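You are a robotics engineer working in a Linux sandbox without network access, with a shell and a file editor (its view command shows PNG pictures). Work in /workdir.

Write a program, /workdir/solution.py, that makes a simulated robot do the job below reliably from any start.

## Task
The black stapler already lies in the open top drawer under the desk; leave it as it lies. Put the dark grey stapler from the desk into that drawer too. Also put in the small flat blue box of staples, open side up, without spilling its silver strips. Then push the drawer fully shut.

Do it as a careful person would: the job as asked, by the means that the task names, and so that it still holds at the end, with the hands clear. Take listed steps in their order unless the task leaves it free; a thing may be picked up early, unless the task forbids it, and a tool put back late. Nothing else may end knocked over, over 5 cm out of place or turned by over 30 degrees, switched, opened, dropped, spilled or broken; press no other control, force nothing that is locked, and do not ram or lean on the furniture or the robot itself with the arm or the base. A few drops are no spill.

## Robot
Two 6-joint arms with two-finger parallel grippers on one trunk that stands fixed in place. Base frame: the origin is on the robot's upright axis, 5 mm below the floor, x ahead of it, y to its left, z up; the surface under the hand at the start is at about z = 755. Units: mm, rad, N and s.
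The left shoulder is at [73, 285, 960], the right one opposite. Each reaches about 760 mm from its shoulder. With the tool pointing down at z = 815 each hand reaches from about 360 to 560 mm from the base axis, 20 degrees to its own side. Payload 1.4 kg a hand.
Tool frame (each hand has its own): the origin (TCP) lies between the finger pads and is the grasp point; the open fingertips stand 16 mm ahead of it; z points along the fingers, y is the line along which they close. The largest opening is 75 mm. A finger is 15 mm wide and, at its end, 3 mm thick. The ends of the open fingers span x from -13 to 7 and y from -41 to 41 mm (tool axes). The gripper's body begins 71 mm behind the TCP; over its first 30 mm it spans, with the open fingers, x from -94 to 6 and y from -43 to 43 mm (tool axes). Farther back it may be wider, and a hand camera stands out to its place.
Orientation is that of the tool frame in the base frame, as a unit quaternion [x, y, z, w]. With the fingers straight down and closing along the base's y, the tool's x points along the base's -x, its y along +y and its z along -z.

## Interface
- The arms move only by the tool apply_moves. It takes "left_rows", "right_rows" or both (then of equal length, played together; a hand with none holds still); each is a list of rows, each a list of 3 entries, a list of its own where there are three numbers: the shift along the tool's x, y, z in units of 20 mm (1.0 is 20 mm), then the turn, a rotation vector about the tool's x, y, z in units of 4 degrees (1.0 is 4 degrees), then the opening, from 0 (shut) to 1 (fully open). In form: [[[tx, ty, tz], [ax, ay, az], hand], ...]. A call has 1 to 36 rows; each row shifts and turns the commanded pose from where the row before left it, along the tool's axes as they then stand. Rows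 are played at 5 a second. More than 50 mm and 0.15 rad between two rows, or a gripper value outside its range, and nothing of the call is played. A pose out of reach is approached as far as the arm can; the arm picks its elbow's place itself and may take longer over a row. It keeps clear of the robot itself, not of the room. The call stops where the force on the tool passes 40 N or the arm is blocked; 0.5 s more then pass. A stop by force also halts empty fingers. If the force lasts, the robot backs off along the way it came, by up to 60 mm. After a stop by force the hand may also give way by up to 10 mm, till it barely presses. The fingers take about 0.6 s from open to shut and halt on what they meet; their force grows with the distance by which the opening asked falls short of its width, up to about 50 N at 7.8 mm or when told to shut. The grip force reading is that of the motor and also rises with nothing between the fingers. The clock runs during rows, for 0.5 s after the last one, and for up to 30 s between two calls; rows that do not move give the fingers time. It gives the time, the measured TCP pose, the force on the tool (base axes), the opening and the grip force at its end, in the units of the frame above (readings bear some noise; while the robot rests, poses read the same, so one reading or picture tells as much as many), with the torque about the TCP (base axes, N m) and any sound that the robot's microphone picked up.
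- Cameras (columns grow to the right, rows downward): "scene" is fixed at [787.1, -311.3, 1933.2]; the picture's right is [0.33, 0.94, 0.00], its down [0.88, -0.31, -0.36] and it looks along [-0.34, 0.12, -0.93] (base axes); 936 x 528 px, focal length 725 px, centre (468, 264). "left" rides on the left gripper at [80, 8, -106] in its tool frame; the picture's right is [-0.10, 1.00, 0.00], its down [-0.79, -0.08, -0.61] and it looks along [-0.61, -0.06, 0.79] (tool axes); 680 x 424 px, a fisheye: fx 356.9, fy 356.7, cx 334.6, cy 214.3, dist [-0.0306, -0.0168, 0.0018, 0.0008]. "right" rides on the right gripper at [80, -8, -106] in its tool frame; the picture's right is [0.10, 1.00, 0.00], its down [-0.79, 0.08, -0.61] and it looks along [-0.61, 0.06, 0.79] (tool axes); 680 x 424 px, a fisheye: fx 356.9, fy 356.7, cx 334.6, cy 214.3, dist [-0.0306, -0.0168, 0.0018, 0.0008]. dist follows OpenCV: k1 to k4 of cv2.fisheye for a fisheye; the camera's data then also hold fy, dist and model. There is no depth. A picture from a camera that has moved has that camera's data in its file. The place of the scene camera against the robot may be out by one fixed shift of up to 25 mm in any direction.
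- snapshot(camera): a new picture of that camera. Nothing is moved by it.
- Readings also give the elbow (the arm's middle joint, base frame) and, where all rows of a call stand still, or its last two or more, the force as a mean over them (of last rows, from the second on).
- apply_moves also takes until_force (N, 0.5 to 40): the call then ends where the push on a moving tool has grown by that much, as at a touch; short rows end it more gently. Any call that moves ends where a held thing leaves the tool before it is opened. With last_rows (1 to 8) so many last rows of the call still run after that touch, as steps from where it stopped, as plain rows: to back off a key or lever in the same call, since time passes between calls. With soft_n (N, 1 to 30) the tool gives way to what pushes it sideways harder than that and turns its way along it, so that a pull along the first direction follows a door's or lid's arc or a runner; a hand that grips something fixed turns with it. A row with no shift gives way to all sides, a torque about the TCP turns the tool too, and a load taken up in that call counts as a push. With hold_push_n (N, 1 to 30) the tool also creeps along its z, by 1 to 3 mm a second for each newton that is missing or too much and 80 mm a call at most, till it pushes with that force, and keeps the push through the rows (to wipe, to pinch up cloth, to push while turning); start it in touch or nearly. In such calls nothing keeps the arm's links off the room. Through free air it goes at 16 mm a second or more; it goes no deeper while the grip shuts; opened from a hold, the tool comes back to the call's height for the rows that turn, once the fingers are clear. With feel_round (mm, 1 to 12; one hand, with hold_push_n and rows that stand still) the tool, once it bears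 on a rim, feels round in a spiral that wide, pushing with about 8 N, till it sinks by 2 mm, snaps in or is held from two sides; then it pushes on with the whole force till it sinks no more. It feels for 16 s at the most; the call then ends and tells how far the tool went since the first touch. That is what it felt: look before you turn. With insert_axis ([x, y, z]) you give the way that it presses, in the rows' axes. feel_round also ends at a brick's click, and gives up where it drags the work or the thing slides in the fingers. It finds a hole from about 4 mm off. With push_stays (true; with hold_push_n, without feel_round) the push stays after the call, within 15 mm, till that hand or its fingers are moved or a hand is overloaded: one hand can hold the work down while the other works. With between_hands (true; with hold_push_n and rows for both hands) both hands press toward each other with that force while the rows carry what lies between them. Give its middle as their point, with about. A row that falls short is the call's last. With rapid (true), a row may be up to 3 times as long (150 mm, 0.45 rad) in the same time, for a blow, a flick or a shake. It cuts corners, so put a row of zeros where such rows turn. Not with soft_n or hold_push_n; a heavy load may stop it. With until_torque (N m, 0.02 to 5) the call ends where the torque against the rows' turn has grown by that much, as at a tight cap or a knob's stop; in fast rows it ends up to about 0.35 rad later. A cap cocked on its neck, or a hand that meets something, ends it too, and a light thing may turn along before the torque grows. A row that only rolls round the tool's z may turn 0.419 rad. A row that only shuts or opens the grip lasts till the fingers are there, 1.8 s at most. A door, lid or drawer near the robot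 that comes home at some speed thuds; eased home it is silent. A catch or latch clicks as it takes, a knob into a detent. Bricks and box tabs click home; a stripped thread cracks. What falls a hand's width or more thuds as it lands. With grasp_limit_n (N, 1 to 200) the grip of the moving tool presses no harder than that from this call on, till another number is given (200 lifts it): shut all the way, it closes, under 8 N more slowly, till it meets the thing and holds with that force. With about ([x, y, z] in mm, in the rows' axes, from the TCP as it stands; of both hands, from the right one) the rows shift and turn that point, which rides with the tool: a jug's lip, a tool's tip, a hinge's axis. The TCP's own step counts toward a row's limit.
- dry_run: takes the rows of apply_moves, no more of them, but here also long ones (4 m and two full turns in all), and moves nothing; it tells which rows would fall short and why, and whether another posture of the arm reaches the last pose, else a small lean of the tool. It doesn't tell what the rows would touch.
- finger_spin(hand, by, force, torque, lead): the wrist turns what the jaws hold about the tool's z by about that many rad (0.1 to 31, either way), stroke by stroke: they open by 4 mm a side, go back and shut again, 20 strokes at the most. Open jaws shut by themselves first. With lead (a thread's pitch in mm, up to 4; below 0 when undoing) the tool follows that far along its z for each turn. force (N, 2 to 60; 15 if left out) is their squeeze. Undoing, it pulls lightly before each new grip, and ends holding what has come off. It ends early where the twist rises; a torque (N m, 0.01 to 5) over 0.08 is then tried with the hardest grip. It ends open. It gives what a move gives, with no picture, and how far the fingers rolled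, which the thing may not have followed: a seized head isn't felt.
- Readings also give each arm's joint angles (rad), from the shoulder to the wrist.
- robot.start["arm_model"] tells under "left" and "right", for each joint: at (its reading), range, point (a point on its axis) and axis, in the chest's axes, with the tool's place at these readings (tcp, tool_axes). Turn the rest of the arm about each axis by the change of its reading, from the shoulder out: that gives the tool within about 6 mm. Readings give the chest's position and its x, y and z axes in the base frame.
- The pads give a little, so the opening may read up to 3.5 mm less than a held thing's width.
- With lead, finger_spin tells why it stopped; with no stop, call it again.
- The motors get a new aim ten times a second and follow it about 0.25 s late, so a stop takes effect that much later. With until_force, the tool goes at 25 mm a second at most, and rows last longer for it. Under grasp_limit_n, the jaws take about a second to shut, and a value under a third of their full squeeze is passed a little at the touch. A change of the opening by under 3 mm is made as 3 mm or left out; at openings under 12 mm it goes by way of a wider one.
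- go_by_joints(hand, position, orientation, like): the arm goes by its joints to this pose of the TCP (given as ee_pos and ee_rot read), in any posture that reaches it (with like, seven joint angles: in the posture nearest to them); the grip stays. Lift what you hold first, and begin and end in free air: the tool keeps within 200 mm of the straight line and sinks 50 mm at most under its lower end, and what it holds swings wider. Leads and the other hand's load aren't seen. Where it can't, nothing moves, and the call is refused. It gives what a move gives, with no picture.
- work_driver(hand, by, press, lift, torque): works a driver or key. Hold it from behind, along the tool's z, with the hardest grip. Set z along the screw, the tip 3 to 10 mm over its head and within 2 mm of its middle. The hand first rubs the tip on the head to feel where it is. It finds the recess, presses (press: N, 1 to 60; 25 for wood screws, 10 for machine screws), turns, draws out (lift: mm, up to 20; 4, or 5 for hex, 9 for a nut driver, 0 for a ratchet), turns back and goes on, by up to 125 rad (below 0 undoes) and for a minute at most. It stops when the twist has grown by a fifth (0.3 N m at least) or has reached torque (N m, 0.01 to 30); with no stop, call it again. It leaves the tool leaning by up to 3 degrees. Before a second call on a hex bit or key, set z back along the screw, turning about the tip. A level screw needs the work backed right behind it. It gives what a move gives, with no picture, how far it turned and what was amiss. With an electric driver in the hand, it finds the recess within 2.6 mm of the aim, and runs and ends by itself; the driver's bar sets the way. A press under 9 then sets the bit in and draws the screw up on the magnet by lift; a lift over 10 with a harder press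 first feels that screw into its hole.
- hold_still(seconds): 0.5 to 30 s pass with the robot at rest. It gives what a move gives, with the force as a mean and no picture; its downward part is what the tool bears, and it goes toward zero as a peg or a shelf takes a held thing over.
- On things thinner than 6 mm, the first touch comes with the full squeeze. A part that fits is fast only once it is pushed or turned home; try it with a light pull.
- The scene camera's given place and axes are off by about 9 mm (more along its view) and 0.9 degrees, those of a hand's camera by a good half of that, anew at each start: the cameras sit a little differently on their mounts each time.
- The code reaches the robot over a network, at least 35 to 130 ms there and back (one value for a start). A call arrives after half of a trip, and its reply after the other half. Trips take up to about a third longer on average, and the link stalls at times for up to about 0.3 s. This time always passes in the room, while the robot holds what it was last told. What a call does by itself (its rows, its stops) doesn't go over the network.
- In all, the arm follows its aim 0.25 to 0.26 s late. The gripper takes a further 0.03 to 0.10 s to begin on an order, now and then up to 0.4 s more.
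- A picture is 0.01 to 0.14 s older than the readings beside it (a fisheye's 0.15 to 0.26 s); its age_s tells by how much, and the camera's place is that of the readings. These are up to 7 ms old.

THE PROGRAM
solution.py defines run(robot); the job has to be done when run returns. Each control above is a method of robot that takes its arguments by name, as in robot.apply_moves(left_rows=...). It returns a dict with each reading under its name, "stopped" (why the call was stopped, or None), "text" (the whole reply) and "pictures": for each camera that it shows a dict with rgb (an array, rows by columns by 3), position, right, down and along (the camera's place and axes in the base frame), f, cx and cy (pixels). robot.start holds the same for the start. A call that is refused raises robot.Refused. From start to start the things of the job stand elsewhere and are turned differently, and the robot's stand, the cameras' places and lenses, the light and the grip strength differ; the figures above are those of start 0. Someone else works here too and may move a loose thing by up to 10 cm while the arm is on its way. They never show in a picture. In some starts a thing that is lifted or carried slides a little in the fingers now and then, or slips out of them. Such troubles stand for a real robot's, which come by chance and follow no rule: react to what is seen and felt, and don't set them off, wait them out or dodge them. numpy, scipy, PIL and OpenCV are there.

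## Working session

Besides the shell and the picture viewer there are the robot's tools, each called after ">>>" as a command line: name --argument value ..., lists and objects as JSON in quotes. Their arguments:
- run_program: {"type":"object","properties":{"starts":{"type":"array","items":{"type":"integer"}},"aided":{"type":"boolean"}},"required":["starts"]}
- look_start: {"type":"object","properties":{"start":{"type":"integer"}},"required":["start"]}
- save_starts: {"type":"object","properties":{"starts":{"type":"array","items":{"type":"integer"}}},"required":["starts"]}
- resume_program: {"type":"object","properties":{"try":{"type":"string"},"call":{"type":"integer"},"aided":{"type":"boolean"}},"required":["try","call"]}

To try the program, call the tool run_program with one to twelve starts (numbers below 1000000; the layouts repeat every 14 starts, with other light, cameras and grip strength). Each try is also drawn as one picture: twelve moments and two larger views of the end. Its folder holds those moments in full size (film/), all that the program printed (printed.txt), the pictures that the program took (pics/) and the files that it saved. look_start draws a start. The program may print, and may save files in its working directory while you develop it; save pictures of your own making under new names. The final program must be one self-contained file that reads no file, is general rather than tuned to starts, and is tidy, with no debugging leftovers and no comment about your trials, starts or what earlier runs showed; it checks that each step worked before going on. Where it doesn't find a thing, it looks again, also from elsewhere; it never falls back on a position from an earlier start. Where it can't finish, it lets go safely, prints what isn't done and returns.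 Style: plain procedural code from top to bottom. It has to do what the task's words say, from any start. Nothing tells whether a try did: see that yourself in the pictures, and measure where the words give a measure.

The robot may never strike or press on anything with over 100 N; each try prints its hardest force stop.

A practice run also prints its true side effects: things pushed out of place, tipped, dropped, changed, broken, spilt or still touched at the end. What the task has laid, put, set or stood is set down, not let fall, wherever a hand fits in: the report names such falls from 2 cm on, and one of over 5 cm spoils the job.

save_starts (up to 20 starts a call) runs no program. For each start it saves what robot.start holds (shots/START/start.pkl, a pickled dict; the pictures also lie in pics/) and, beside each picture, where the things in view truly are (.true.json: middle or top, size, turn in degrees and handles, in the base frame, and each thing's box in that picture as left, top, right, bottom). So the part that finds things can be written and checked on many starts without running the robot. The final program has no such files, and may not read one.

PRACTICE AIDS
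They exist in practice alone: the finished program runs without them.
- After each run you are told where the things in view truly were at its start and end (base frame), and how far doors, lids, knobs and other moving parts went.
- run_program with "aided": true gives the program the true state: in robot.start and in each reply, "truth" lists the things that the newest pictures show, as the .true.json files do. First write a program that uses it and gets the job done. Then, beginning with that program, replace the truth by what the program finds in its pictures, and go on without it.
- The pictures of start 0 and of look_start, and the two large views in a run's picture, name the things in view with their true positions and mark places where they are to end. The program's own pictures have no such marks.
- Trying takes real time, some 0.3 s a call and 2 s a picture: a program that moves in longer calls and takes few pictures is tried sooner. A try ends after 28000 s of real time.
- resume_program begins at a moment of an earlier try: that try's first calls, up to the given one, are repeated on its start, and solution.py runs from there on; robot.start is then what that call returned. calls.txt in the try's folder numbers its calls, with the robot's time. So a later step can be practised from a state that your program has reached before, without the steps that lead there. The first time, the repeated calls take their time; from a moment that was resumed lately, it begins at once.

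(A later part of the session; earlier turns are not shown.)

```bash
cd /workdir/dev && cat p3*.py p4*.py
```

```text
# ---------------------------------------------------------------- calibration

# One vector holds all that the pictures calibrate; these are its parts.
DESK_PLACE, SLID, SCENE_MOUNT = slice(0, 4), 4, slice(5, 11)
ARM_PART = {hand: {"joints": slice(at, at + 6), "sag": slice(at + 6, at + 9),
                   "root": slice(at + 9, at + 12), "mount": slice(at + 12, at + 18)}
            for hand, at in (("right", 11), ("left", 29))}
ARM_DOUBT = np.r_[np.radians([0.7, 1, 1, 3.5, 2.5, 2.5, 0.06, 0.08, 0.4]), 7, 7, 7,
                  3.5, 3.5, 6, np.radians([0.4] * 3)]
FIRST_DOUBT = np.r_[30, 30, 12, 0.06, 8, 15, 15, 18, np.radians([0.8] * 3), ARM_DOUBT, ARM_DOUBT]
DRIFT = np.r_[FIRST_DOUBT[:SLID] / 100, 1, FIRST_DOUBT[SLID + 1:] / 100]
USUAL_SAG = np.radians([0.08, 0.03, 0.4])
JOINT_PLAY = np.radians([0.1, 0.12, 0.12, 0.25, 0.25, 0.25])
USUAL_FLOOR_HEIGHT = 470.0
STATE_SIZE = len(FIRST_DOUBT)


def desk_pose(state):
    x, y, z, yaw = state[DESK_PLACE]
    return shift(x, y, z) @ turn("z", yaw)


def read_joints(reading, hand):
    return np.delete(reading[hand + "_joint angles"], 2)


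def read_pose(reading, hand):
    return make_pose(reading[hand + "_ee_pos"], Rotation.from_quat(reading[hand + "_ee_rot"]))


def joint_errors(state, hand, joints):
    """How far the joints truly lie from their readings."""
    part = ARM_PART[hand]
    sag = (USUAL_SAG + state[part["sag"]]) * joint_loads(arm_frames(hand, joints))
    return state[part["joints"]] + np.r_[0, sag, 0, 0]


def arm_to_desk(job, hand, state=None):
    """From the frame in which an arm is reckoned to the desk frame. The tool's read position is
    nearly right in the posture that the arm starts in, whatever the errors of its joints."""
    state = job["state"] if state is None else state
    first = job["first joints"][hand]
    read, true = arm_frames(hand, np.array([first, first + joint_errors(state, hand, first)]))[-1]
    return invert(desk_pose(state)) @ shift(*(read[:3, 3] - true[:3, 3] + state[ARM_PART[hand]["root"]]))


def true_frames(job, hand, joints, state=None, play=0.0):
    """The arm's frames in the desk frame, for read joint angles."""
    state = job["state"] if state is None else state
    frames = arm_frames(hand, joints + joint_errors(state, hand, joints) + play)
    return arm_to_desk(job, hand, state) @ np.array(frames)


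def tool_pose(job, hand):
    """Where the tool truly is now, in the desk frame."""
    return true_frames(job, hand, read_joints(job["reading"], hand))[-1]


def pose_to_read(job, hand, pose):
    """What the tool's pose reads when it is truly at this pose of the desk frame."""
    joints, _ = solve_joints(hand, invert(arm_to_desk(job, hand)) @ pose)
    return arm_frames(hand, joints - joint_errors(job["state"], hand, joints))[-1]


# ---------------------------------------------------------------- pictures

def make_shot(camera, picture, reading):
    rgb = cv2.GaussianBlur(picture["rgb"].astype(np.float32), (0, 0), 0.8)
    axes = np.array([picture["right"], picture["down"], picture["along"]]).T
    pose = make_pose(picture["position"], Rotation.from_matrix(axes))
    if camera != "scene":
        pose = invert(arm_frames(camera, read_joints(reading, camera))[-1]) @ pose
    return {"camera": camera, "reading": reading, "mount": pose, "rgb": rgb,
            "channels": [rgb.mean(2), 1.5 * (rgb[..., 0] - 0.8 * rgb[..., 2]), rgb[..., 0], rgb[..., 0]],
            "focal": np.array([picture["f"], picture.get("fy", picture["f"])]),
            "centre": np.array([picture["cx"], picture["cy"]]), "size": np.array(rgb.shape[1::-1]),
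            "fisheye": picture["dist"] if picture.get("model") == "fisheye" else None}


def take_shot(job, camera):
    picture = job["robot"].snapshot(camera=camera)["pictures"][camera]
    return make_shot(camera, picture, job["reading"])


def bent_angle(shot, angle):
    return angle * np.polyval(np.r_[shot["fisheye"][::-1], 1], angle**2)


def project(shot, points):
    """Pixels of points that are given in the camera's frame."""
    if shot["fisheye"] is None:
        flat = points[..., :2] / np.maximum(points[..., 2:], 1e-3)
    else:
        angle = np.arctan2(length(points[..., :2]), points[..., 2])
        flat = unit(points[..., :2]) * bent_angle(shot, np.minimum(angle, 1.6))[..., None]
    return flat * shot["focal"] + shot["centre"]


def sight_rays(shot, pixels):
    flat = (pixels - shot["centre"]) / shot["focal"]
    if shot["fisheye"] is None:
        return unit(np.concatenate([flat, np.ones_like(flat[..., :1])], -1))
    table = np.linspace(0, 1.6, 200)
    angle = np.interp(length(flat), bent_angle(shot, table), table)[..., None]
    return np.concatenate([unit(flat) * np.sin(angle), np.cos(angle)], -1)


def in_picture(shot, pixels):
    inside = ((pixels > 5) & (pixels < shot["size"] - 6)).all(-1)
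    if shot["fisheye"] is not None:
        inside &= length((pixels - shot["centre"]) / shot["focal"]) < 0.94
    return inside


def sample(image, pixels):
    return map_coordinates(image, [pixels[..., 1], pixels[..., 0]], order=1, mode="nearest")


def camera_pose(job, shot, state=None, play=0.0):
    """The camera's pose in the desk frame."""
    state = job["state"] if state is None else state
    camera = shot["camera"]
    if camera == "scene":
        return invert(desk_pose(state)) @ shot["mount"] @ from_vector(state[SCENE_MOUNT])
    tool = true_frames(job, camera, read_joints(shot["reading"], camera), state, play)[-1]
    return tool @ shot["mount"] @ from_vector(state[ARM_PART[camera]["mount"]])


def ray_hits(body, view, rays, grow=0.0):
    """How far the camera's rays go before they meet a solid (inf: they miss it)."""
    normals = body["faces"][:, :3] @ view[:3, :3].T
    height = body["faces"][:, 3] - normals @ view[:3, 3] - grow
    slope = rays @ normals.T + 1e-12
    enter = np.where(slope < 0, -height / slope, -np.inf).max(-1)
    leave = np.where(slope > 0, -height / slope, np.inf).min(-1)
    return np.where((enter < leave) & (enter > 0), enter, np.inf)


def robot_hits(job, shot, view, rays):
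    """The same for the robot's chest, mast and arms, but for the arm that bears the camera."""
    base = view @ invert(desk_pose(job["state"]))
    balls = [moved_balls(base, MAST_BALLS)]
    for hand in HANDS:
        if hand != shot["camera"]:
            frames = view @ true_frames(job, hand, read_joints(shot["reading"], hand))
            fingers = finger_balls(shot["reading"][hand + "_finger_gap"])
            balls += [arm_balls(frames), moved_balls(frames[-1], fingers)]
    balls = np.concatenate(balls)
    along = rays @ balls[:, :3].T
    met = (along > 0) & (length(balls[:, :3])**2 - along**2 < (balls[:, 3] + 12)**2)
    return np.minimum(np.where(met, along, np.inf).min(-1),
                      ray_hits(solid(block(*CHEST.T)), base, rays, 10))


# ---------------------------------------------------------------- matching outlines

def bodies_in(shot, things):
    """The rigid bodies that a picture is matched against, in the order that views_of keeps."""
    hand = [] if shot["camera"] == "scene" else [FINGERS[1], FINGERS[-1], PALM]
    return [SHAPES[thing["name"]] for thing in things] + [DESK, DRAWER] + hand


def views_of(job, shot, things, values):
    """Each body's pose in the camera's frame. The values are the calibration, the play in the
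    joints and, for each thing, a move from its expected pose along its own axes."""
    state, play, moves = np.split(values, [STATE_SIZE, STATE_SIZE + 6])
    desk = invert(camera_pose(job, shot, state, play))
    views, frames, hand = [desk, desk @ shift(y=-state[SLID])], {"desk": desk}, shot["camera"]
    if hand != "scene":
        tool = frames["tool"] = invert(shot["mount"] @ from_vector(state[ARM_PART[hand]["mount"]]))
        half = shot["reading"][hand + "_finger_gap"] / 2
        views += [tool @ shift(y=half), tool @ shift(y=-half), tool]
    return np.array([frames[thing["frame"]] @ thing["pose"] @ from_vector(move)
                     for thing, move in zip(things, moves.reshape(-1, 6))] + views)


def silhouette(shot, body, view, spacing):
    """Points on a solid's outline, with their pixels and the outward directions in the picture."""
    corners = apply(view, body["points"])
    hull = ConvexHull(np.r_[corners, np.zeros((1, 3))], qhull_options="QJ")
    through_eye = (hull.simplices == len(corners)).any(1)
    start, end = corners[np.sort(hull.simplices[through_eye])[:, :2].T]
    spans = length(unit(start) - unit(end)) * shot["focal"][0] / spacing
    marks = np.arange(0.5, spans.sum())
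    edge = np.searchsorted(np.cumsum(spans), marks)
    share = 1 - (np.cumsum(spans)[edge] - marks) / spans[edge]
    start, end, outward = start[edge], end[edge], hull.equations[through_eye, :3][edge]
    share = share * length(start) / (share * length(start) + (1 - share) * length(end))
    points = start + share[:, None] * (end - start)
    pixels = project(shot, points)
    normals = unit(project(shot, points + 0.1 * unit(end - start)) - pixels)[:, ::-1] * [1, -1]
    normals *= np.sign(((project(shot, points + 0.1 * outward) - pixels) * normals).sum(1))[:, None]
    keep = in_picture(shot, pixels)
    return points[keep], pixels[keep], normals[keep]


def outline(shot, bodies, views, spacings):
    """The visible outline points of all bodies, as a table of columns."""
    solids = [(k, part) for k, body in enumerate(bodies) for part in body]
    columns = []
    for k, part in solids:
        if part["look"] is None:
            continue
        points, pixels, normals = silhouette(shot, part, views[k], spacings[k])
        beside = sight_rays(shot, pixels + 2 * normals)
        seen = np.ones(len(points), bool)
        for j, other in solids:
            if other is part:
                continue
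            if part["group"] and part["group"] == other["group"]:
                seen &= np.isinf(ray_hits(other, views[j], beside))
            else:
                seen &= ray_hits(other, views[j], unit(points), 1.5) > length(points) - 12
        count = seen.sum()
        columns.append((np.full(count, k), apply(invert(views[k]), points[seen]), pixels[seen],
                        normals[seen] * -part["look"][1], np.full(count, part["look"][0])))
    return dict(zip(("body", "point", "pixel", "uphill", "channel"), map(np.concatenate, zip(*columns))))


def rows_of(table, which):
    return {name: column[which] for name, column in table.items()}


def points_of(edges, views):
    return apply(views[edges["body"]], edges["point"][:, None])[:, 0]


def find_edges(shot, edges, reach):
    """How far along its normal each outline point finds an edge of the right sense, and if it does."""
    steps = np.arange(-reach - 1.5, reach + 1.6, 0.5)
    uphill = edges["uphill"][:, None, None]
    pixels = (edges["pixel"][:, None, None] + uphill * steps[:, None]
              + uphill[..., ::-1] * [1, -1] * np.array([-1.5, 0, 1.5])[:, None, None])
    profile = np.zeros((len(pixels), len(steps)))
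    for k, image in enumerate(shot["channels"]):
        profile[edges["channel"] == k] = sample(image, pixels[edges["channel"] == k]).mean(1)
    rise = profile[:, 4:] - profile[:, :-4]
    rise = np.where(edges["channel"][:, None] == EITHER_WAY, abs(rise), rise)
    before, here, after, steps = rise[:, :-2], rise[:, 1:-1], rise[:, 2:], steps[3:-3]
    peaks = np.where((here >= before) & (here >= after) & (here > 4), here, 0)
    best = np.arange(len(peaks)), np.argmax(peaks * np.exp(-0.5 * (steps / reach)**2), 1)
    fine = 0.25 * (before - after)[best] / np.minimum((before - 2 * here + after)[best], -1e-6)
    found = peaks[best] > 0
    return np.where(found, steps[best[1]] + fine, reach), found


DIRECTIONS = 12


def direction_bin(vectors):
    turns = np.arctan2(vectors[..., 1], vectors[..., 0]) / (2 * np.pi)
    return np.round(turns * DIRECTIONS).astype(int) % DIRECTIONS


def edge_distances(shot):
    """For each channel and direction, every pixel's distance to the nearest such edge."""
    if "distances" not in shot:
        maps = []
        for channel, image in enumerate(shot["channels"]):
            smooth = cv2.GaussianBlur(image, (0, 0), 1.0)
            dx, dy = cv2.Sobel(smooth, -1, 1, 0), cv2.Sobel(smooth, -1, 0, 1)
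            edge = cv2.Canny(dx.astype(np.int16), dy.astype(np.int16), 18, 36, L2gradient=True) > 0
            slope = np.hypot(dx, dy)
            for angle in np.arange(DIRECTIONS) * 2 * np.pi / DIRECTIONS:
                rise = dx * np.cos(angle) + dy * np.sin(angle)
                such = edge & ((abs(rise) if channel == EITHER_WAY else rise) > 0.88 * slope)
                maps.append(cv2.distanceTransform((~such).astype(np.uint8), cv2.DIST_L2, 3))
        shot["distances"] = np.minimum(maps, 255).astype(np.uint8)
    return shot["distances"]


def edge_support(shot, channel, uphill, pixels, slack):
    """From 1 where an edge of the right direction passes through a pixel to 0 at the slack."""
    column, row = np.moveaxis(np.clip(np.round(pixels), 0, shot["size"] - 1).astype(int), -1, 0)
    distance = edge_distances(shot)[channel * DIRECTIONS + direction_bin(uphill), row, column]
    return np.maximum(1 - distance / slack, 0) * in_picture(shot, pixels)


def linearise(job, shot, things, values, spread):
    """The outline at these values, and how its pixels move with each value."""
    views = views_of(job, shot, things, values)
    edges = outline(shot, bodies_in(shot, things), views, [5] * len(things) + [10, 7, 5, 5, 5])
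    points = points_of(edges, views)
    edges = rows_of(edges, robot_hits(job, shot, views[len(things)], unit(points)) > length(points))
    index = np.arange(len(values))
    own = [SCENE_MOUNT] if shot["camera"] == "scene" else ARM_PART[shot["camera"]].values()
    flow = np.zeros((len(edges["body"]), 2, len(values)))
    for k in np.concatenate([index[:SLID + 1], index[STATE_SIZE:]] + [index[part] for part in own]):
        step = 1e-3 * spread[k]
        moved = views_of(job, shot, things, values + step * (index == k))
        flow[..., k] = (project(shot, points_of(edges, moved)) - edges["pixel"]) / step
    return edges, flow


def rough_step(shot, edges, flow, doubt):
    """A random search, narrowing round by round, for the change that lays the outline on edges."""
    root = np.linalg.cholesky(doubt)
    _, _, modes = np.linalg.svd((flow @ root).reshape(-1, len(root)), full_matrices=False)
    basis = root @ modes[:14].T
    motion = (flow @ basis).reshape(-1, basis.shape[1])
    random = np.random.default_rng(0)
    mean, spread = np.zeros(basis.shape[1]), 1.4 * np.eye(basis.shape[1])
    for _ in range(10):
        scatter = np.sqrt(np.mean((motion @ spread * motion).sum(1)))
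        if scatter < 1.5:
            break
        tries = random.multivariate_normal(mean, spread, 1000)
        pixels = edges["pixel"] + (tries @ motion.T).reshape(len(tries), -1, 2)
        score = edge_support(shot, edges["channel"], edges["uphill"], pixels, 3 + 0.5 * scatter).mean(1)
        best = tries[np.argsort(0.002 * (tries**2).sum(1) - score)[:60]]
        mean, spread = best.mean(0), 0.9 * np.cov(best.T) + 0.1 * spread
    return basis @ mean


def match(job, shot, things=(), learn=True):
    """Fits the calibration and the things (each a name, a frame, an expected pose and its doubt)
    to a picture. Gives the share of the furniture's outline that was found, and the things with
    their fitted pose, the share of their outline that was found and how much of it is in view."""
    extra = np.concatenate([JOINT_PLAY] + [thing["doubt"] for thing in things])
    prior, doubt = np.r_[job["state"], 0 * extra], block_diag(job["doubt"], np.diag(extra**2))
    spread, belief = np.sqrt(np.diag(doubt)), np.linalg.inv(doubt)
    values = prior + rough_step(shot, *linearise(job, shot, things, prior, spread), doubt)
    for reach in (8, 5, 3, 3):
        edges, flow = linearise(job, shot, things, values, spread)
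        offset, found = find_edges(shot, edges, reach)
        slope = (flow * edges["uphill"][..., None]).sum(1)
        step = np.zeros(len(values))
        for scale in np.linspace(reach / 2, max(reach / 5, 0.7), 5):
            weight = found / (1 + ((offset - slope @ step) / scale)**2)**2 / 1.5**2
            sureness = belief + slope.T * weight @ slope
            step = np.linalg.solve(sureness, slope.T * weight @ offset - belief @ (values - prior))
        values = values + step
    on_edge = found & (abs(offset - slope @ step) < 1.5)
    furniture = np.isin(edges["body"] - len(things), (0, 1))
    quality = on_edge[furniture].sum() / max(furniture.sum(), 20)
    views, fitted = views_of(job, shot, things, values), []
    edges["pixel"] = project(shot, points_of(edges, views))
    for k, thing in enumerate(things):
        mine = edges["body"] == k
        slack = max(1.5, 1.8 * shot["focal"][0] / length(views[k][:3, 3]))
        offset, found = find_edges(shot, rows_of(edges, mine), slack + 1.5)
        on_edge[mine] = found & (abs(offset) < slack)
        corners = project(shot, apply(views[k], CORNERS[thing["name"]])).astype(np.float32)
        whole = cv2.arcLength(cv2.convexHull(corners), True) / 5
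        fitted.append({**thing, "pose": thing["pose"] @ from_vector(values[STATE_SIZE + 6 + 6 * k:][:6]),
                       "found": share_found(thing["name"], rows_of(edges, mine), on_edge[mine]),
                       "in view": mine.sum() / whole})
    if learn and quality > 0.55:
        job["state"] = values[:STATE_SIZE]
        job["doubt"] = np.linalg.inv(sureness)[:STATE_SIZE, :STATE_SIZE] + np.diag(DRIFT**2)
    shot["view"] = views[len(things)]
    DEBUG(locals())
    return quality, fitted


def share_found(name, edges, on_edge):
    """How much of a thing's outline lies on edges. Its worst side and its label count most."""
    x, y = (edges["point"][:, :2] / SIZE[name][:2]).T
    label = edges["channel"] == GREY
    sides = [on_edge[side & ~label] for side in (x > abs(y), -x > abs(y), y > abs(x), -y > abs(x))]
    worst = min((side.sum() + 1) / (len(side) + 1) for side in sides)
    share = (2 * on_edge.sum() / max(len(on_edge), 8) + worst) / 3
    return 0.6 * share + 0.4 * on_edge[label].mean() if label.sum() > 3 else share


def find_desk(job, shot):
    """Looks for the desk with its open drawer anywhere in front of the robot."""
    lines = [((-198, 196, FRONT_TOP), (203, 196, FRONT_TOP), (0, -1, 0), WOOD, 14),
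             ((-198, 170, FRONT_TOP), (203, 170, FRONT_TOP), (0, 1, 0), WOOD, 10),
             ((-198, CABINET_FRONT, 145), (203, CABINET_FRONT, 145), (0, -1, 0), WOOD, 8),
             ((-300, DESK_EDGE, DESK_TOP), (DESK_END, DESK_EDGE, DESK_TOP), (0, -1, 0), GREY, 10),
             ((DESK_END, DESK_EDGE, DESK_TOP), (DESK_END, -400, DESK_TOP), (-1, 0, 0), GREY, 3),
             ((-85, HANDLE_FRONT, HANDLE_TOP), (77, HANDLE_FRONT, HANDLE_TOP), (0, -1, 0), GREY, 6),
             ((-198, 180, FRONT_TOP), (-198, 195, FRONT_TOP), (1, 0, 0), WOOD, 3),
             ((203, 180, FRONT_TOP), (203, 195, FRONT_TOP), (-1, 0, 0), WOOD, 3)]
    points = np.concatenate([np.linspace(start, end, count) for start, end, _, _, count in lines])
    uphill, channel = (np.repeat([line[k] for line in lines], [line[4] for line in lines], 0) for k in (2, 3))
    x, y = grid(np.arange(250, 760, 15), np.arange(-400, 500, 15))
    guesses = []
    for yaw in np.radians(np.arange(-60, 120, 3)):
        views = invert(shot["mount"]) @ shift(x, y, USUAL_FLOOR_HEIGHT) @ turn("z", yaw)
        pixels = project(shot, apply(views, points))
        slopes = project(shot, apply(views, points + uphill)) - pixels
        score = edge_support(shot, channel, slopes, pixels, shot["focal"][0] / 45).mean(1)
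        guesses.append((score.max(), x[score.argmax()], y[score.argmax()], yaw))
    results = []
    for _, x, y, yaw in sorted(guesses, reverse=True)[:8]:
        trial = {**job, "state": np.zeros(STATE_SIZE), "doubt": np.diag(FIRST_DOUBT**2)}
        trial["state"][DESK_PLACE] = x, y, USUAL_FLOOR_HEIGHT, yaw
        results.append((match(trial, shot)[0], trial))
        if results[-1][0] > 0.85:
            break
    quality, trial = max(results, key=lambda result: result[0])
    if quality > 0.65:
        job.update(trial)
    return quality > 0.65


# ---------------------------------------------------------------- finding the things

# In the dim drawer less of an outline shows, so the share that has to be found has some leeway there.
ON_DESK = {"x": (-420, 200), "y": (-540, DESK_EDGE), "z": DESK_TOP, "leeway": 0.0}
IN_DRAWER = {"x": (-130, 130), "y": (-150, 150), "z": 0.0, "leeway": 0.15}
FORMS = {"stapler": ("stapler", "stapler on its left side", "stapler on its right side"), "box": ("box",)}
LEAST_FOUND = {**dict.fromkeys(FORMS["stapler"], 0.7), "stapler": 0.76, "box": 0.85, "black stapler": 0.63}
LYING_DOUBT = np.array([8, 8, 0.3, 0.003, 0.003, 0.12])
HELD_DOUBT = np.array([6, 1, 5, 0.05, 0.12, 0.02])


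def lying_thing(name, pose):
    return {"name": name, "frame": "desk", "pose": pose, "doubt": LYING_DOUBT}


def area_of(pose):
    return ON_DESK if pose[2, 3] > CABINET_TOP else IN_DRAWER


def likely_poses(job, shot, name, area):
    """The few places in an area where the thing's outline has the most edges under it."""
    tile, view, guesses = 60, shot["view"], []
    tiles = grid(*(np.arange(low, high, tile) + tile / 2 for low, high in (area["x"], area["y"])))
    dx, dy = grid(np.arange(-tile / 2, tile / 2, 4), np.arange(-tile / 2, tile / 2, 4))
    middle = area["z"] + CORNERS[name][:, 2].mean()
    hull = {**SHAPES[name][0], "points": CORNERS[name]}
    for x, y in zip(*tiles):
        points = apply(view, np.c_[np.r_[x, x + dx], np.r_[y, y + dy], np.full(len(dx) + 1, middle)])
        pixels = project(shot, points)
        unhidden = robot_hits(job, shot, view, unit(points)) > length(points)
        if not (in_picture(shot, pixels) & unhidden).any():
            continue
        scale, offsets = shot["focal"][0] / length(points[0]), (pixels[1:] - pixels[0])[:, None]
        for yaw in np.radians(np.arange(0, 180 if name == "box" else 360, 15)):
            pose = shift(x, y, area["z"]) @ turn("z", yaw)
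            _, rim, outward = silhouette(shot, hull, view @ pose, 8 * scale)
            support = edge_support(shot, hull["look"][0], outward, rim + offsets, 9 * scale)
            score = support.sum(1) / max(len(rim), 30)
            if name == "stapler":
                _, rim, outward = silhouette(shot, LABEL, view @ pose, 6 * scale)
                score += edge_support(shot, GREY, -outward, rim + offsets, 9 * scale).sum(1) / 16
            guesses.append((score.max(), shift(dx[score.argmax()], dy[score.argmax()]) @ pose))
    chosen = []
    for score, pose in sorted(guesses, key=lambda guess: -guess[0]):
        if score < 0.4 or len(chosen) == 4:
            break
        if all(length(pose[:3, 3] - other[:3, 3]) > 30 or pose[:3, 0] @ other[:3, 0] < 0.5 for other in chosen):
            chosen.append(pose)
    return chosen


def best_fit(job, shot, guesses):
    """The best of these guesses at a thing, fitted to the picture; None if none is good enough."""
    fits = [match(job, shot, [guess], learn=False)[1][0] for guess in guesses]
    DEBUG(locals())
    return max((fit for fit in fits if is_credible(job, fit)), key=lambda fit: fit["found"], default=None)


def is_credible(job, fit):
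    """Whether enough of a fitted thing shows, and it does not lie in another thing."""
    name, pose = fit["name"], fit["pose"]
    if fit["frame"] == "tool":
        return fit["found"] > 0.6
    spine = np.array([(share * SIZE[name][0], 0, 5, 3) for share in (-0.3, 0, 0.3)])
    others = [thing_obstacle(other, place) for other, place in job["things"].items() if other != name]
    return (fit["found"] > LEAST_FOUND[name] - area_of(pose)["leeway"] and fit["in view"] > 0.55
            and clearance(moved_balls(pose, spine), others).min() > 0)


def search(job, shot, name, areas, expected=None):
    """The pose of a thing if a matched picture shows it where it is expected or in these areas."""
    fit = None if expected is None else best_fit(job, shot, [lying_thing(name, expected)])
    if fit is None or fit["found"] < 0.85 - area_of(expected)["leeway"]:
        guesses = [lying_thing(name, pose) for area in areas for pose in likely_poses(job, shot, name, area)]
        fit = best_fit(job, shot, guesses + ([fit] if fit else []))
    return fit and fit["pose"]


def silver_share(shot, pose):
    """The share of the box's inside that is bright with strips of staples."""
    points = np.transpose(grid(np.arange(-40, 41), np.arange(-30, 31), (10,)))
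    red = sample(shot["channels"][RED], project(shot, apply(shot["view"] @ pose, points)))
    dark, bright = np.percentile(red, (20, 90))
    return np.mean(red > max(0.6 * dark + 0.4 * bright, 1.3 * dark + 10))
```

```bash
cd /workdir/dev && cat p5*.py p6*.py
```

```text
# ---------------------------------------------------------------- room for the arm

# A stance is a tool pose as six numbers: x, y and z in the desk frame, the yaw of the way that the
# hand faces, the tilt of the fingers from straight down toward that way, and a lean to the side.
UP = np.array([0, 0, 1.0, 0, 0, 0])
STANCE_SCALE = np.array([1, 1, 1, 150, 150, 150])
AMPLE = 45.0


def stance_pose(stance):
    x, y, z, yaw, tilt, lean = np.moveaxis(stance, -1, 0)
    return shift(x, y, z) @ turn("z", yaw) @ turn("x", lean) @ turn("y", np.pi - tilt)


def yaw_of(pose):
    return np.arctan2(-pose[..., 0, 1], pose[..., 1, 1])


def stance_of(pose):
    tilt, lean = np.arctan2(-pose[..., 2, 0], -pose[..., 2, 2]), np.arcsin(np.clip(pose[..., 2, 1], -1, 1))
    return np.concatenate([pose[..., :3, 3], np.stack([yaw_of(pose), tilt, lean], -1)], -1)


def above(stance, height):
    """The stance drawn back upward, in the plane between its fingers."""
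    return stance + height * np.r_[(turn("z", stance[3]) @ turn("x", stance[5]))[:3, 2], 0, 0, 0]


def stance_now(job, hand):
    return stance_of(tool_pose(job, hand))


def obstacle(x, y, z, pose=np.eye(4)):
    """A box, as the way from the desk frame to its middle and its half sizes."""
    low, high = np.array([x, y, z], float).T
    return invert(pose @ shift(*(low + high) / 2)), (high - low) / 2


def thing_obstacle(name, pose):
    grow = 10 if name == "black stapler" else 0
    x, y, z = SIZE[name] / [2, 2, 1] + grow
    return obstacle((-x, x), (-y, y), (0, z), pose)


def drawer_obstacles(slid):
    pose = shift(y=-slid)
    return [obstacle((-158, -DRAWER_HALF), (-200, 180), (-20, WALL_TOP), pose),
            obstacle((DRAWER_HALF, 160), (-200, 180), (-20, WALL_TOP), pose),
            obstacle((-200, 204), (DRAWER_FRONT, 195), (-26, FRONT_TOP), pose),
            obstacle((-170, -136), (135, 245), (90, 126), pose)]


def handle_obstacle(slid):
    return obstacle((-86, 78), (195, HANDLE_FRONT), (HANDLE_BOTTOM, HANDLE_TOP), shift(y=-slid))


def fixed_obstacles(job):
    """The cabinet, the wall, the back of the desk, the chair and the robot's chest."""
    return [obstacle((-200, 205), (-700, CABINET_FRONT), (-500, CABINET_TOP)),
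            obstacle((250, 600), (-900, 900), (-500, 1500)),
            obstacle((-900, 250), (-1200, -640), (0, 900)),
            obstacle((-900, 250), (300, 900), (-500, 0)),
            obstacle((-900, 250), (660, 1200), (0, 480)),
            obstacle(CHEST[:, 0], CHEST[:, 1], (0, CHEST[1, 2]), invert(desk_pose(job["state"])))]


def surfaces(job):
    """The desk top and the drawer's floor, which fingertips and things may touch."""
    return [obstacle((-900, 250), (-900, DESK_EDGE), (210, DESK_TOP)),
            obstacle((-158, 160), (-200, 180), (-200, 0), shift(y=-job["state"][SLID]))]


def obstacles(job, but=None):
    """All that nothing may touch, but for one of the things."""
    slid = job["state"][SLID]
    things = [thing_obstacle(name, pose) for name, pose in job["things"].items() if name != but]
    return fixed_obstacles(job) + drawer_obstacles(slid) + [handle_obstacle(slid)] + things + job["felt"]


def clearance(balls, boxes):
    """Each ball's distance from the nearest box, up to an ample one."""
    flat = balls.reshape(-1, 4)
    free = np.full(len(flat), AMPLE)
    for to_box, half in boxes:
        outside = abs(apply(to_box, flat[:, :3])) - half
        farthest = np.maximum(np.maximum(outside[:, 0], outside[:, 1]), outside[:, 2])
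        near = np.flatnonzero(farthest - flat[:, 3] < free)
        distance = length(np.maximum(outside[near], 0)) + np.minimum(farthest[near], 0)
        free[near] = np.minimum(free[near], distance - flat[near, 3])
    return free.reshape(balls.shape[:-1])


def thing_balls(name):
    x, y, z = SIZE[name]
    return np.transpose(grid(np.linspace(-x / 2, x / 2, int(x / 30) + 2),
                             np.linspace(-y / 2, y / 2, int(y / 50) + 2), (2, z - 2), (1,)))


def reach(job, hand, stances):
    """The arm's joint angles at these stances, and its reach to spare."""
    tools = invert(arm_to_desk(job, hand)) @ stance_pose(stances)
    return solve_joints(hand, tools, job["state"][ARM_PART[hand]["joints"]])


def covered_arm(job, hand, joints):
    to_desk = arm_to_desk(job, hand)
    return arm_balls([to_desk @ frame for frame in arm_frames(hand, joints)])


def risk(free):
    """What a clearance costs in a plan: 100 at a touch and next to nothing at 25 mm."""
    return 100 * np.exp(-np.maximum(free, -50) / 5)


def stance_risks(job, hand, stances, gap, boxes):
    """The risk of standing at each stance, from the arm's limits and from what is around it."""
    joints, spare = reach(job, hand, stances)
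    risks, good = np.full(len(stances), np.inf), spare > 2
    arm = clearance(covered_arm(job, hand, joints[good]), boxes + surfaces(job))
    fingers = clearance(moved_balls(stance_pose(stances[good]), finger_balls(gap)), boxes)
    risks[good] = risk(1.5 * spare[good]) + risk(arm.min(-1)) + risk(fingers.min(-1))
    return risks


def plan_way(job, hand, end):
    """A smooth way of stances from where the tool is: the straight line, bent to keep clear."""
    ends = np.array([stance_now(job, hand), end])
    out = ends[:, :2] - apply(arm_to_desk(job, hand), ARM_BASE[None] * [1, SIDE[hand], 1])[:, :2]
    heading = np.arctan2(out[:, 1], out[:, 0])
    ends[:, 3] = heading + wrap(ends[:, 3] - heading)
    shares = (1 - np.cos(np.linspace(0, np.pi, 33)))[:, None] / 2
    line, waves = ends[0] + shares * (ends[1] - ends[0]), np.sin(np.pi * shares * [1, 2, 3])
    held = job["held"]
    boxes = obstacles(job) + surfaces(job)
    own = finger_balls(job["reading"][hand + "_finger_gap"] if held else FULL_GAP * job["opening"][hand])
    if held:
        own = np.r_[own, moved_balls(held["pose"], thing_balls(held["name"]))]
    random = np.random.default_rng(0)
    best = mean = np.zeros((3, 6))
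    spread = np.outer([1, 0.6, 0.3], [60, 60, 70, 0.3, 0 if held else 0.15, 0])
    for _ in range(9):
        bends = np.r_[[best, mean], mean + spread * random.standard_normal((70, 3, 6))]
        ways = line + waves @ bends
        joints, spare = reach(job, hand, ways)
        balls = np.concatenate([covered_arm(job, hand, joints), moved_balls(stance_pose(ways), own)], -2)
        free = np.concatenate([clearance(balls, boxes), 3 * spare[..., None]], -1)
        steps = length(np.diff(ways, axis=1, prepend=ways[:, :1]) * STANCE_SCALE)
        gone = steps.cumsum(1)[..., None]
        wanted = np.minimum(np.minimum(free[:, :1] + gone / 4, free[:, -1:] + (gone[:, -1:] - gone) / 4), 32)
        lack = np.maximum(wanted - free, 0).max(-1)
        over_floor = np.clip(np.minimum(-110 - ways[..., 0], ways[..., 1] - DESK_EDGE + 35), 0, 60)
        costs = (steps * (1 + lack / 4 + bool(held) * over_floor / 20)).sum(1) + 30 * lack.max(1)
        order = np.argsort(costs)
        best, mean, spread = bends[order[0]], bends[order[:9]].mean(0), (spread + 2 * bends[order[:9]].std(0)) / 3
        if costs[0] < 1.02 * length((ends[1] - ends[0]) * STANCE_SCALE) + 1:
            break
    DEBUG(locals())
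    return line + waves @ best


# ---------------------------------------------------------------- where and how to put a thing

DRAWER_ROOM = {"x": (-DRAWER_HALF, DRAWER_HALF), "y": (CABINET_FRONT, DRAWER_FRONT), "z": 0.0, "step": 11}
DESK_ROOM = {"x": (-420, 200), "y": (-450, DESK_EDGE + 8), "z": DESK_TOP, "step": 18}
OPEN_GAP = {name: min(size[1] + 24, FULL_GAP) for name, size in SIZE.items()}
RELAY_COST = 25.0


def grasps_of(name):
    """The ways to hold a thing across its width, as the hand, its pose on the thing and a cost."""
    offsets = (0, -15, 15) if name == "box" else (0, -24, 24)
    return [{"hand": hand, "pose": stance_pose(np.array([offset, 0, FINGERTIP, 0, np.radians(tilt), 0])),
             "cost": abs(offset) / 4 + (tilt / (12 if tilt > 0 else 6))**2}
            for hand, offset, tilt in itertools.product(HANDS, offsets, range(-12, 31, 6))]


def free_places(job, name, room):
    """Poses at which the thing fits into a room, and the risk of each."""
    x, y, yaw = grid(np.arange(*room["x"], room["step"]), np.arange(*room["y"], room["step"]),
                     np.radians(np.arange(0, 180, 15)))
    poses = shift(x, y, room["z"]) @ turn("z", yaw)
    balls = moved_balls(poses, thing_balls(name))
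    low, high = np.transpose([room["x"], room["y"]])
    free = np.minimum(np.minimum(balls[..., :2] - low, high - balls[..., :2]).min(-1),
                      clearance(balls, obstacles(job, name))).min(-1)
    return poses[free > 8], risk(free[free > 8])


def both_ways(poses):
    return np.array([poses, poses @ turn("z", np.pi)])


def holding_risks(job, name, grasps, poses):
    """The risk of each grasp (last axis) on the thing at each of a stack of poses."""
    boxes, flat = obstacles(job, name), poses.reshape(-1, 4, 4)
    risks = []
    for grasp in grasps:
        hand, stances = grasp["hand"], stance_of(flat @ grasp["pose"])
        risks.append(stance_risks(job, hand, stances, OPEN_GAP[name], boxes)
                     + risk(2 * reach(job, hand, stances + 110 * UP)[1] + 5))
    return np.transpose(risks).reshape(poses.shape[:-2] + (len(grasps),))


def ways_to_take(job, name, grasps):
    """For each grasp the least risk of taking the thing where it lies, the end to take it from and
    how to lean the hand for it. A stapler that is taken with a lean rolls into line as it is gripped."""
    flips, leans = grid((0, np.pi), np.radians((0, -8, 8, -15, 15) if name != "box" else (0,)))
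    flips, leaned = turn("z", flips), shift(z=25 + 28 * abs(leans)) @ turn("x", leans) @ shift(z=-25)
    risks = holding_risks(job, name, grasps, job["things"][name] @ leaned @ flips) + 150 * abs(leans)[:, None]
    return risks.min(0), flips[risks.argmin(0)], leaned[risks.argmin(0)]


def routes_into_drawer(job, name, relay):
    """The best route to each part of the drawer. With relay, a route may lead over a spot on the
    desk where the thing is taken anew, by either hand. A route names its first move."""
    grasps = grasps_of(name)
    costs = np.array([grasp["cost"] for grasp in grasps])
    at_start, flips, leans = ways_to_take(job, name, grasps)
    taking = having = at_start + costs
    if relay:
        spots, spot_risks = free_places(job, name, DESK_ROOM)
        at_spot = holding_risks(job, name, grasps, both_ways(spots))
        bringing = taking + at_spot.min(0) + spot_risks[:, None]
        retaking = bringing.min(1, keepdims=True) + at_spot.min(0) + costs + RELAY_COST
        having = np.minimum(taking, retaking.min(0))
    places, place_risks = free_places(job, name, DRAWER_ROOM)
    useful = np.flatnonzero(having < having.min() + 60)
    if len(useful) == 0 or len(places) == 0:
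        return []
    at_place = holding_risks(job, name, [grasps[k] for k in useful], both_ways(places))
    totals = having[useful] + at_place + place_risks[:, None]
    routes, ends = {}, both_ways(places)
    for way, place in sorted(np.argwhere(totals.min(2) < 300).tolist(), key=lambda at: totals[tuple(at)].min()):
        first = last = useful[totals[way, place].argmin()]
        goal = end = ends[way, place]
        part = (*(end[:2, 3] // 22), yaw_of(end) // 0.5)
        if part in routes:
            continue
        if having[last] < taking[last]:
            spot = retaking[:, last].argmin()
            first = bringing[spot].argmin()
            goal = both_ways(spots[spot])[at_spot[:, spot, first].argmin()]
        routes[part] = {"risk": totals[way, place].min(), "end": end, "last tool": end @ grasps[last]["pose"],
                        "hand": grasps[first]["hand"], "grasp": flips[first] @ grasps[first]["pose"],
                        "lean": leans[first], "goal": goal @ flips[first]}
    return list(routes.values())


def plan_move(job, name):
    """The next move of a thing. The stapler's place is chosen so that the box gets a good one too."""
    best = None
    for relay in (False, True):
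        routes = routes_into_drawer(job, name, relay)
        box_to_come = name != "box" and lies_on_desk(job, "box")
        later = routes_into_drawer(job, "box", relay) if box_to_come else []
        if box_to_come and not later and not relay:
            continue
        if later:
            risks, ends, tools = (np.array([route[key] for route in later]) for key in ("risk", "end", "last tool"))
            balls = np.concatenate([moved_balls(ends, thing_balls("box")),
                                    moved_balls(tools, np.r_[finger_balls(FULL_GAP), HAND_BALLS])], 1)
            for route in routes:
                free = clearance(balls, [thing_obstacle(name, route["end"])]).min(1)
                route["risk"] += (risks + risk(free - 6)).min()
        best = min(routes, key=lambda route: route["risk"], default=None)
        DEBUG(locals())
        if best and best["risk"] < RELAY_COST + 10:
            break
    return best


def lies_on_desk(job, name):
    return name in job["things"] and area_of(job["things"][name]) is ON_DESK


# ---------------------------------------------------------------- moving

# Friction makes each joint trail its aim by about this much, in the direction that it last moved.
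BACKLASH = np.radians([0.15, 0.55, 0.35, 0.2, 0.15, 0.2])


def play(job, hand, poses, **options):
    """Sends a hand's aim through these poses of the base frame. False if the robot stopped."""
    for at in range(0, len(poses), 36):
        part = poses[at:at + 36]
        steps = [to_vector(invert(last) @ pose) for last, pose in zip([job["aim"][hand]] + part, part)]
        rows = [[(step[:3] / 20).tolist(), (np.degrees(step[3:]) / 4).tolist(), job["opening"][hand]]
                for step in steps]
        try:
            job["reading"] = job["robot"].apply_moves(**{hand + "_rows": rows}, **options)
        except job["robot"].Refused as reason:
            print(f"A move was refused: {reason}")
            return False
        if job["reading"]["stopped"]:
            job["aim"][hand], job["trail"][hand] = read_pose(job["reading"], hand), 0.0
            return False
        for step in np.diff(solve_joints(hand, np.array([job["aim"][hand]] + part))[0], axis=0):
            job["trail"][hand] = np.clip(job["trail"][hand] + step, -BACKLASH, BACKLASH)
        job["aim"][hand] = part[-1]
    return True


def set_fingers(job, hand, gap, rows=1, **options):
    job["opening"][hand] = gap / FULL_GAP
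    play(job, hand, [job["aim"][hand]] * rows, **options)


def finger_gap(job, hand):
    return job["reading"][hand + "_finger_gap"]


def travel(job, hand, stance):
    """Takes a hand through free air to a stance. False if it did not get there."""
    pace = 20 if job["held"] else 32
    way = plan_way(job, hand, stance)
    gone = np.r_[0, length(np.diff(way, axis=0) * STANCE_SCALE * [1, 1, 1, 2, 2, 2]).cumsum()]
    count = int(gone[-1] / pace) + 4
    speeds = np.minimum(np.minimum(np.arange(1, count + 1), np.arange(count, 0, -1)), 4)
    marks = gone[-1] * speeds.cumsum() / speeds.sum()
    poses = [job["aim"][hand]]
    for point in np.transpose([np.interp(marks, gone, column) for column in way.T]):
        poses += between(poses[-1], pose_to_read(job, hand, stance_pose(point)), 45, 0.14)
    arrived = play(job, hand, poses[1:]) and length(error_to(job, hand, stance)[:3]) < 30
    DEBUG(locals())
    return arrived


def error_to(job, hand, stance):
    """How far a stance lies ahead of, beside and above the tool, and by what angles it differs."""
    error = stance - stance_now(job, hand)
    return np.r_[error[:3] @ turn("z", stance[3])[:3, :3], wrap(error[3:])]


def steer(job, hand, stance, step=10, **options):
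    """Straight to a stance, allowing for the lag with which the soft arm follows its aim just now."""
    poses = job["aim"][hand], read_pose(job["reading"], hand), pose_to_read(job, hand, stance_pose(stance))
    aim, now, goal = solve_joints(hand, np.array(poses))[0]
    trail = np.clip(job["trail"][hand] + 2 * (goal - now), -BACKLASH, BACKLASH)
    aim = arm_frames(hand, aim + goal - now + trail - job["trail"][hand])[-1]
    moved = play(job, hand, between(job["aim"][hand], aim, step, 0.06), **options)
    DEBUG(locals())
    return moved


def settle(job, hand, stance, sideways):
    """Steers till the tool is at a stance, within a given distance along the fingers' closing line."""
    for _ in range(6):
        near = above(stance, -np.clip(error_to(job, hand, stance)[2], 0, 3))
        if (abs(error_to(job, hand, near)) < [5, sideways, 4, 0.025, 0.04, 0.03]).all():
            return True
        if not steer(job, hand, near):
            break
    DEBUG(locals())
    return False


def nudge(job, hand, move, step=10, **options):
    """Shifts the aim by a vector of the desk frame."""
    aim = shift(*(desk_pose(job["state"])[:3, :3] @ move[:3])) @ job["aim"][hand]
    return play(job, hand, between(job["aim"][hand], aim, step, 0.06), **options)


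def touch_down(job, hand, stance, free):
    """Lowers the tool toward a stance, below the free height in short steps, till it rests, and
    takes the pressure off again. Gives how far above the stance it came to rest."""
    for height in (free + 23, free, free):
        if stance_now(job, hand)[2] > stance[2] + height + 7:
            steer(job, hand, above(stance, height), step=7)
    height, pressed = stance_now(job, hand)[2] - stance[2], 0.0
    unloaded = job["reading"][hand + "_force"][2]
    for _ in range(int(free / 4) + 8):
        if not nudge(job, hand, -5 * UP, step=3):
            break
        last, height = height, stance_now(job, hand)[2] - stance[2]
        pressed = pressed + 5 - (last - height) if last - height < 3.2 else 0.0
        expected = height < 4 or job["reading"][hand + "_force"][2] > unloaded + 6
        if pressed > (3.5 if expected else 11):
            break
    nudge(job, hand, (pressed + 3) * UP)
    DEBUG(locals())
    return height


def park(job, hand):
    """Takes a hand up and out to its own side."""
    side = SIDE[hand]
    rest = invert(desk_pose(job["state"])) @ stance_pose(np.array([290, 440 * side, 960, 0.5 * side, 0.1, 0]))
    if length(tool_pose(job, hand)[:3, 3] - rest[:3, 3]) > 50:
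        travel(job, hand, stance_of(rest))


# ---------------------------------------------------------------- looking

LOOKOUTS = [(-170, -300, DESK_TOP), (-20, 0, 0), (-200, -420, DESK_TOP), (-50, -70, 0), (-40, -320, DESK_TOP),
            (-50, 80, 0), (-260, -260, DESK_TOP), (70, -280, DESK_TOP)]


def look(job, camera, things=()):
    """Takes a picture, calibrates on it and gives it with the fitted things."""
    shot = take_shot(job, camera)
    shot["quality"], fitted = match(job, shot, things)
    DEBUG(locals())
    return shot, fitted


def go_and_look(job, point, distance=300):
    """Brings the hand camera that gets there best to where it sees a point, and takes a picture."""
    yaw, tilt, farther = grid(np.radians(np.arange(-180, 180, 15)), np.radians((0, 10, 20, 30)), (0, 60, 120, 180))
    poses = shift(*point) @ turn("z", yaw) @ turn("y", np.pi - tilt)
    poses = poses @ shift(0.37 * (distance + farther) - 80, 0, 106 - 0.93 * (distance + farther))
    stances, choices = stance_of(poses), []
    for hand in HANDS:
        costs = (stance_risks(job, hand, stances, FULL_GAP, obstacles(job) + surfaces(job)) + farther / 15
                 + 10 * tilt + 3 * abs(reach(job, hand, stances)[0] - read_joints(job["reading"], hand)).sum(1))
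        choices.append((costs.min(), hand, costs.argmin()))
    cost, hand, best = min(choices)
    if cost < 100:
        park(job, OTHER[hand])
        job["opening"][hand] = 1.0
        travel(job, hand, stances[best])
    return look(job, hand)[0]


def pictures_of(job, areas):
    """Ever new pictures of the areas: first with the arms as they stand, then from elsewhere."""
    for camera in ("scene",) + HANDS:
        yield look(job, camera)[0]
    for hand in HANDS:
        park(job, hand)
    yield look(job, "scene")[0]
    for point in LOOKOUTS:
        if area_of(shift(*point)) in areas:
            yield go_and_look(job, point)
    yield look(job, "scene")[0]


def note(job, name, pose):
    """Notes where a thing lies, or that this is not known."""
    job["things"].pop(name, None)
    if pose is not None:
        job["things"][name] = shift(*pose[:2, 3], area_of(pose)["z"]) @ turn("z", yaw_of(pose))


def spot(job, shot, name, areas):
    """Looks for a thing in one picture and notes what is seen of it. Gives its pose, or None."""
    pose = search(job, shot, name, areas, job["things"].get(name))
    if pose is not None:
        note(job, name, pose)
        if name == "box":
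            job["silver"] = silver_share(shot, pose)
    DEBUG(locals())
    return pose


def locate(job, names, areas):
    """Looks for a thing, which may lie in any of the named forms, till it is found."""
    return any(spot(job, shot, name, areas) is not None for shot in pictures_of(job, areas) for name in names)
```

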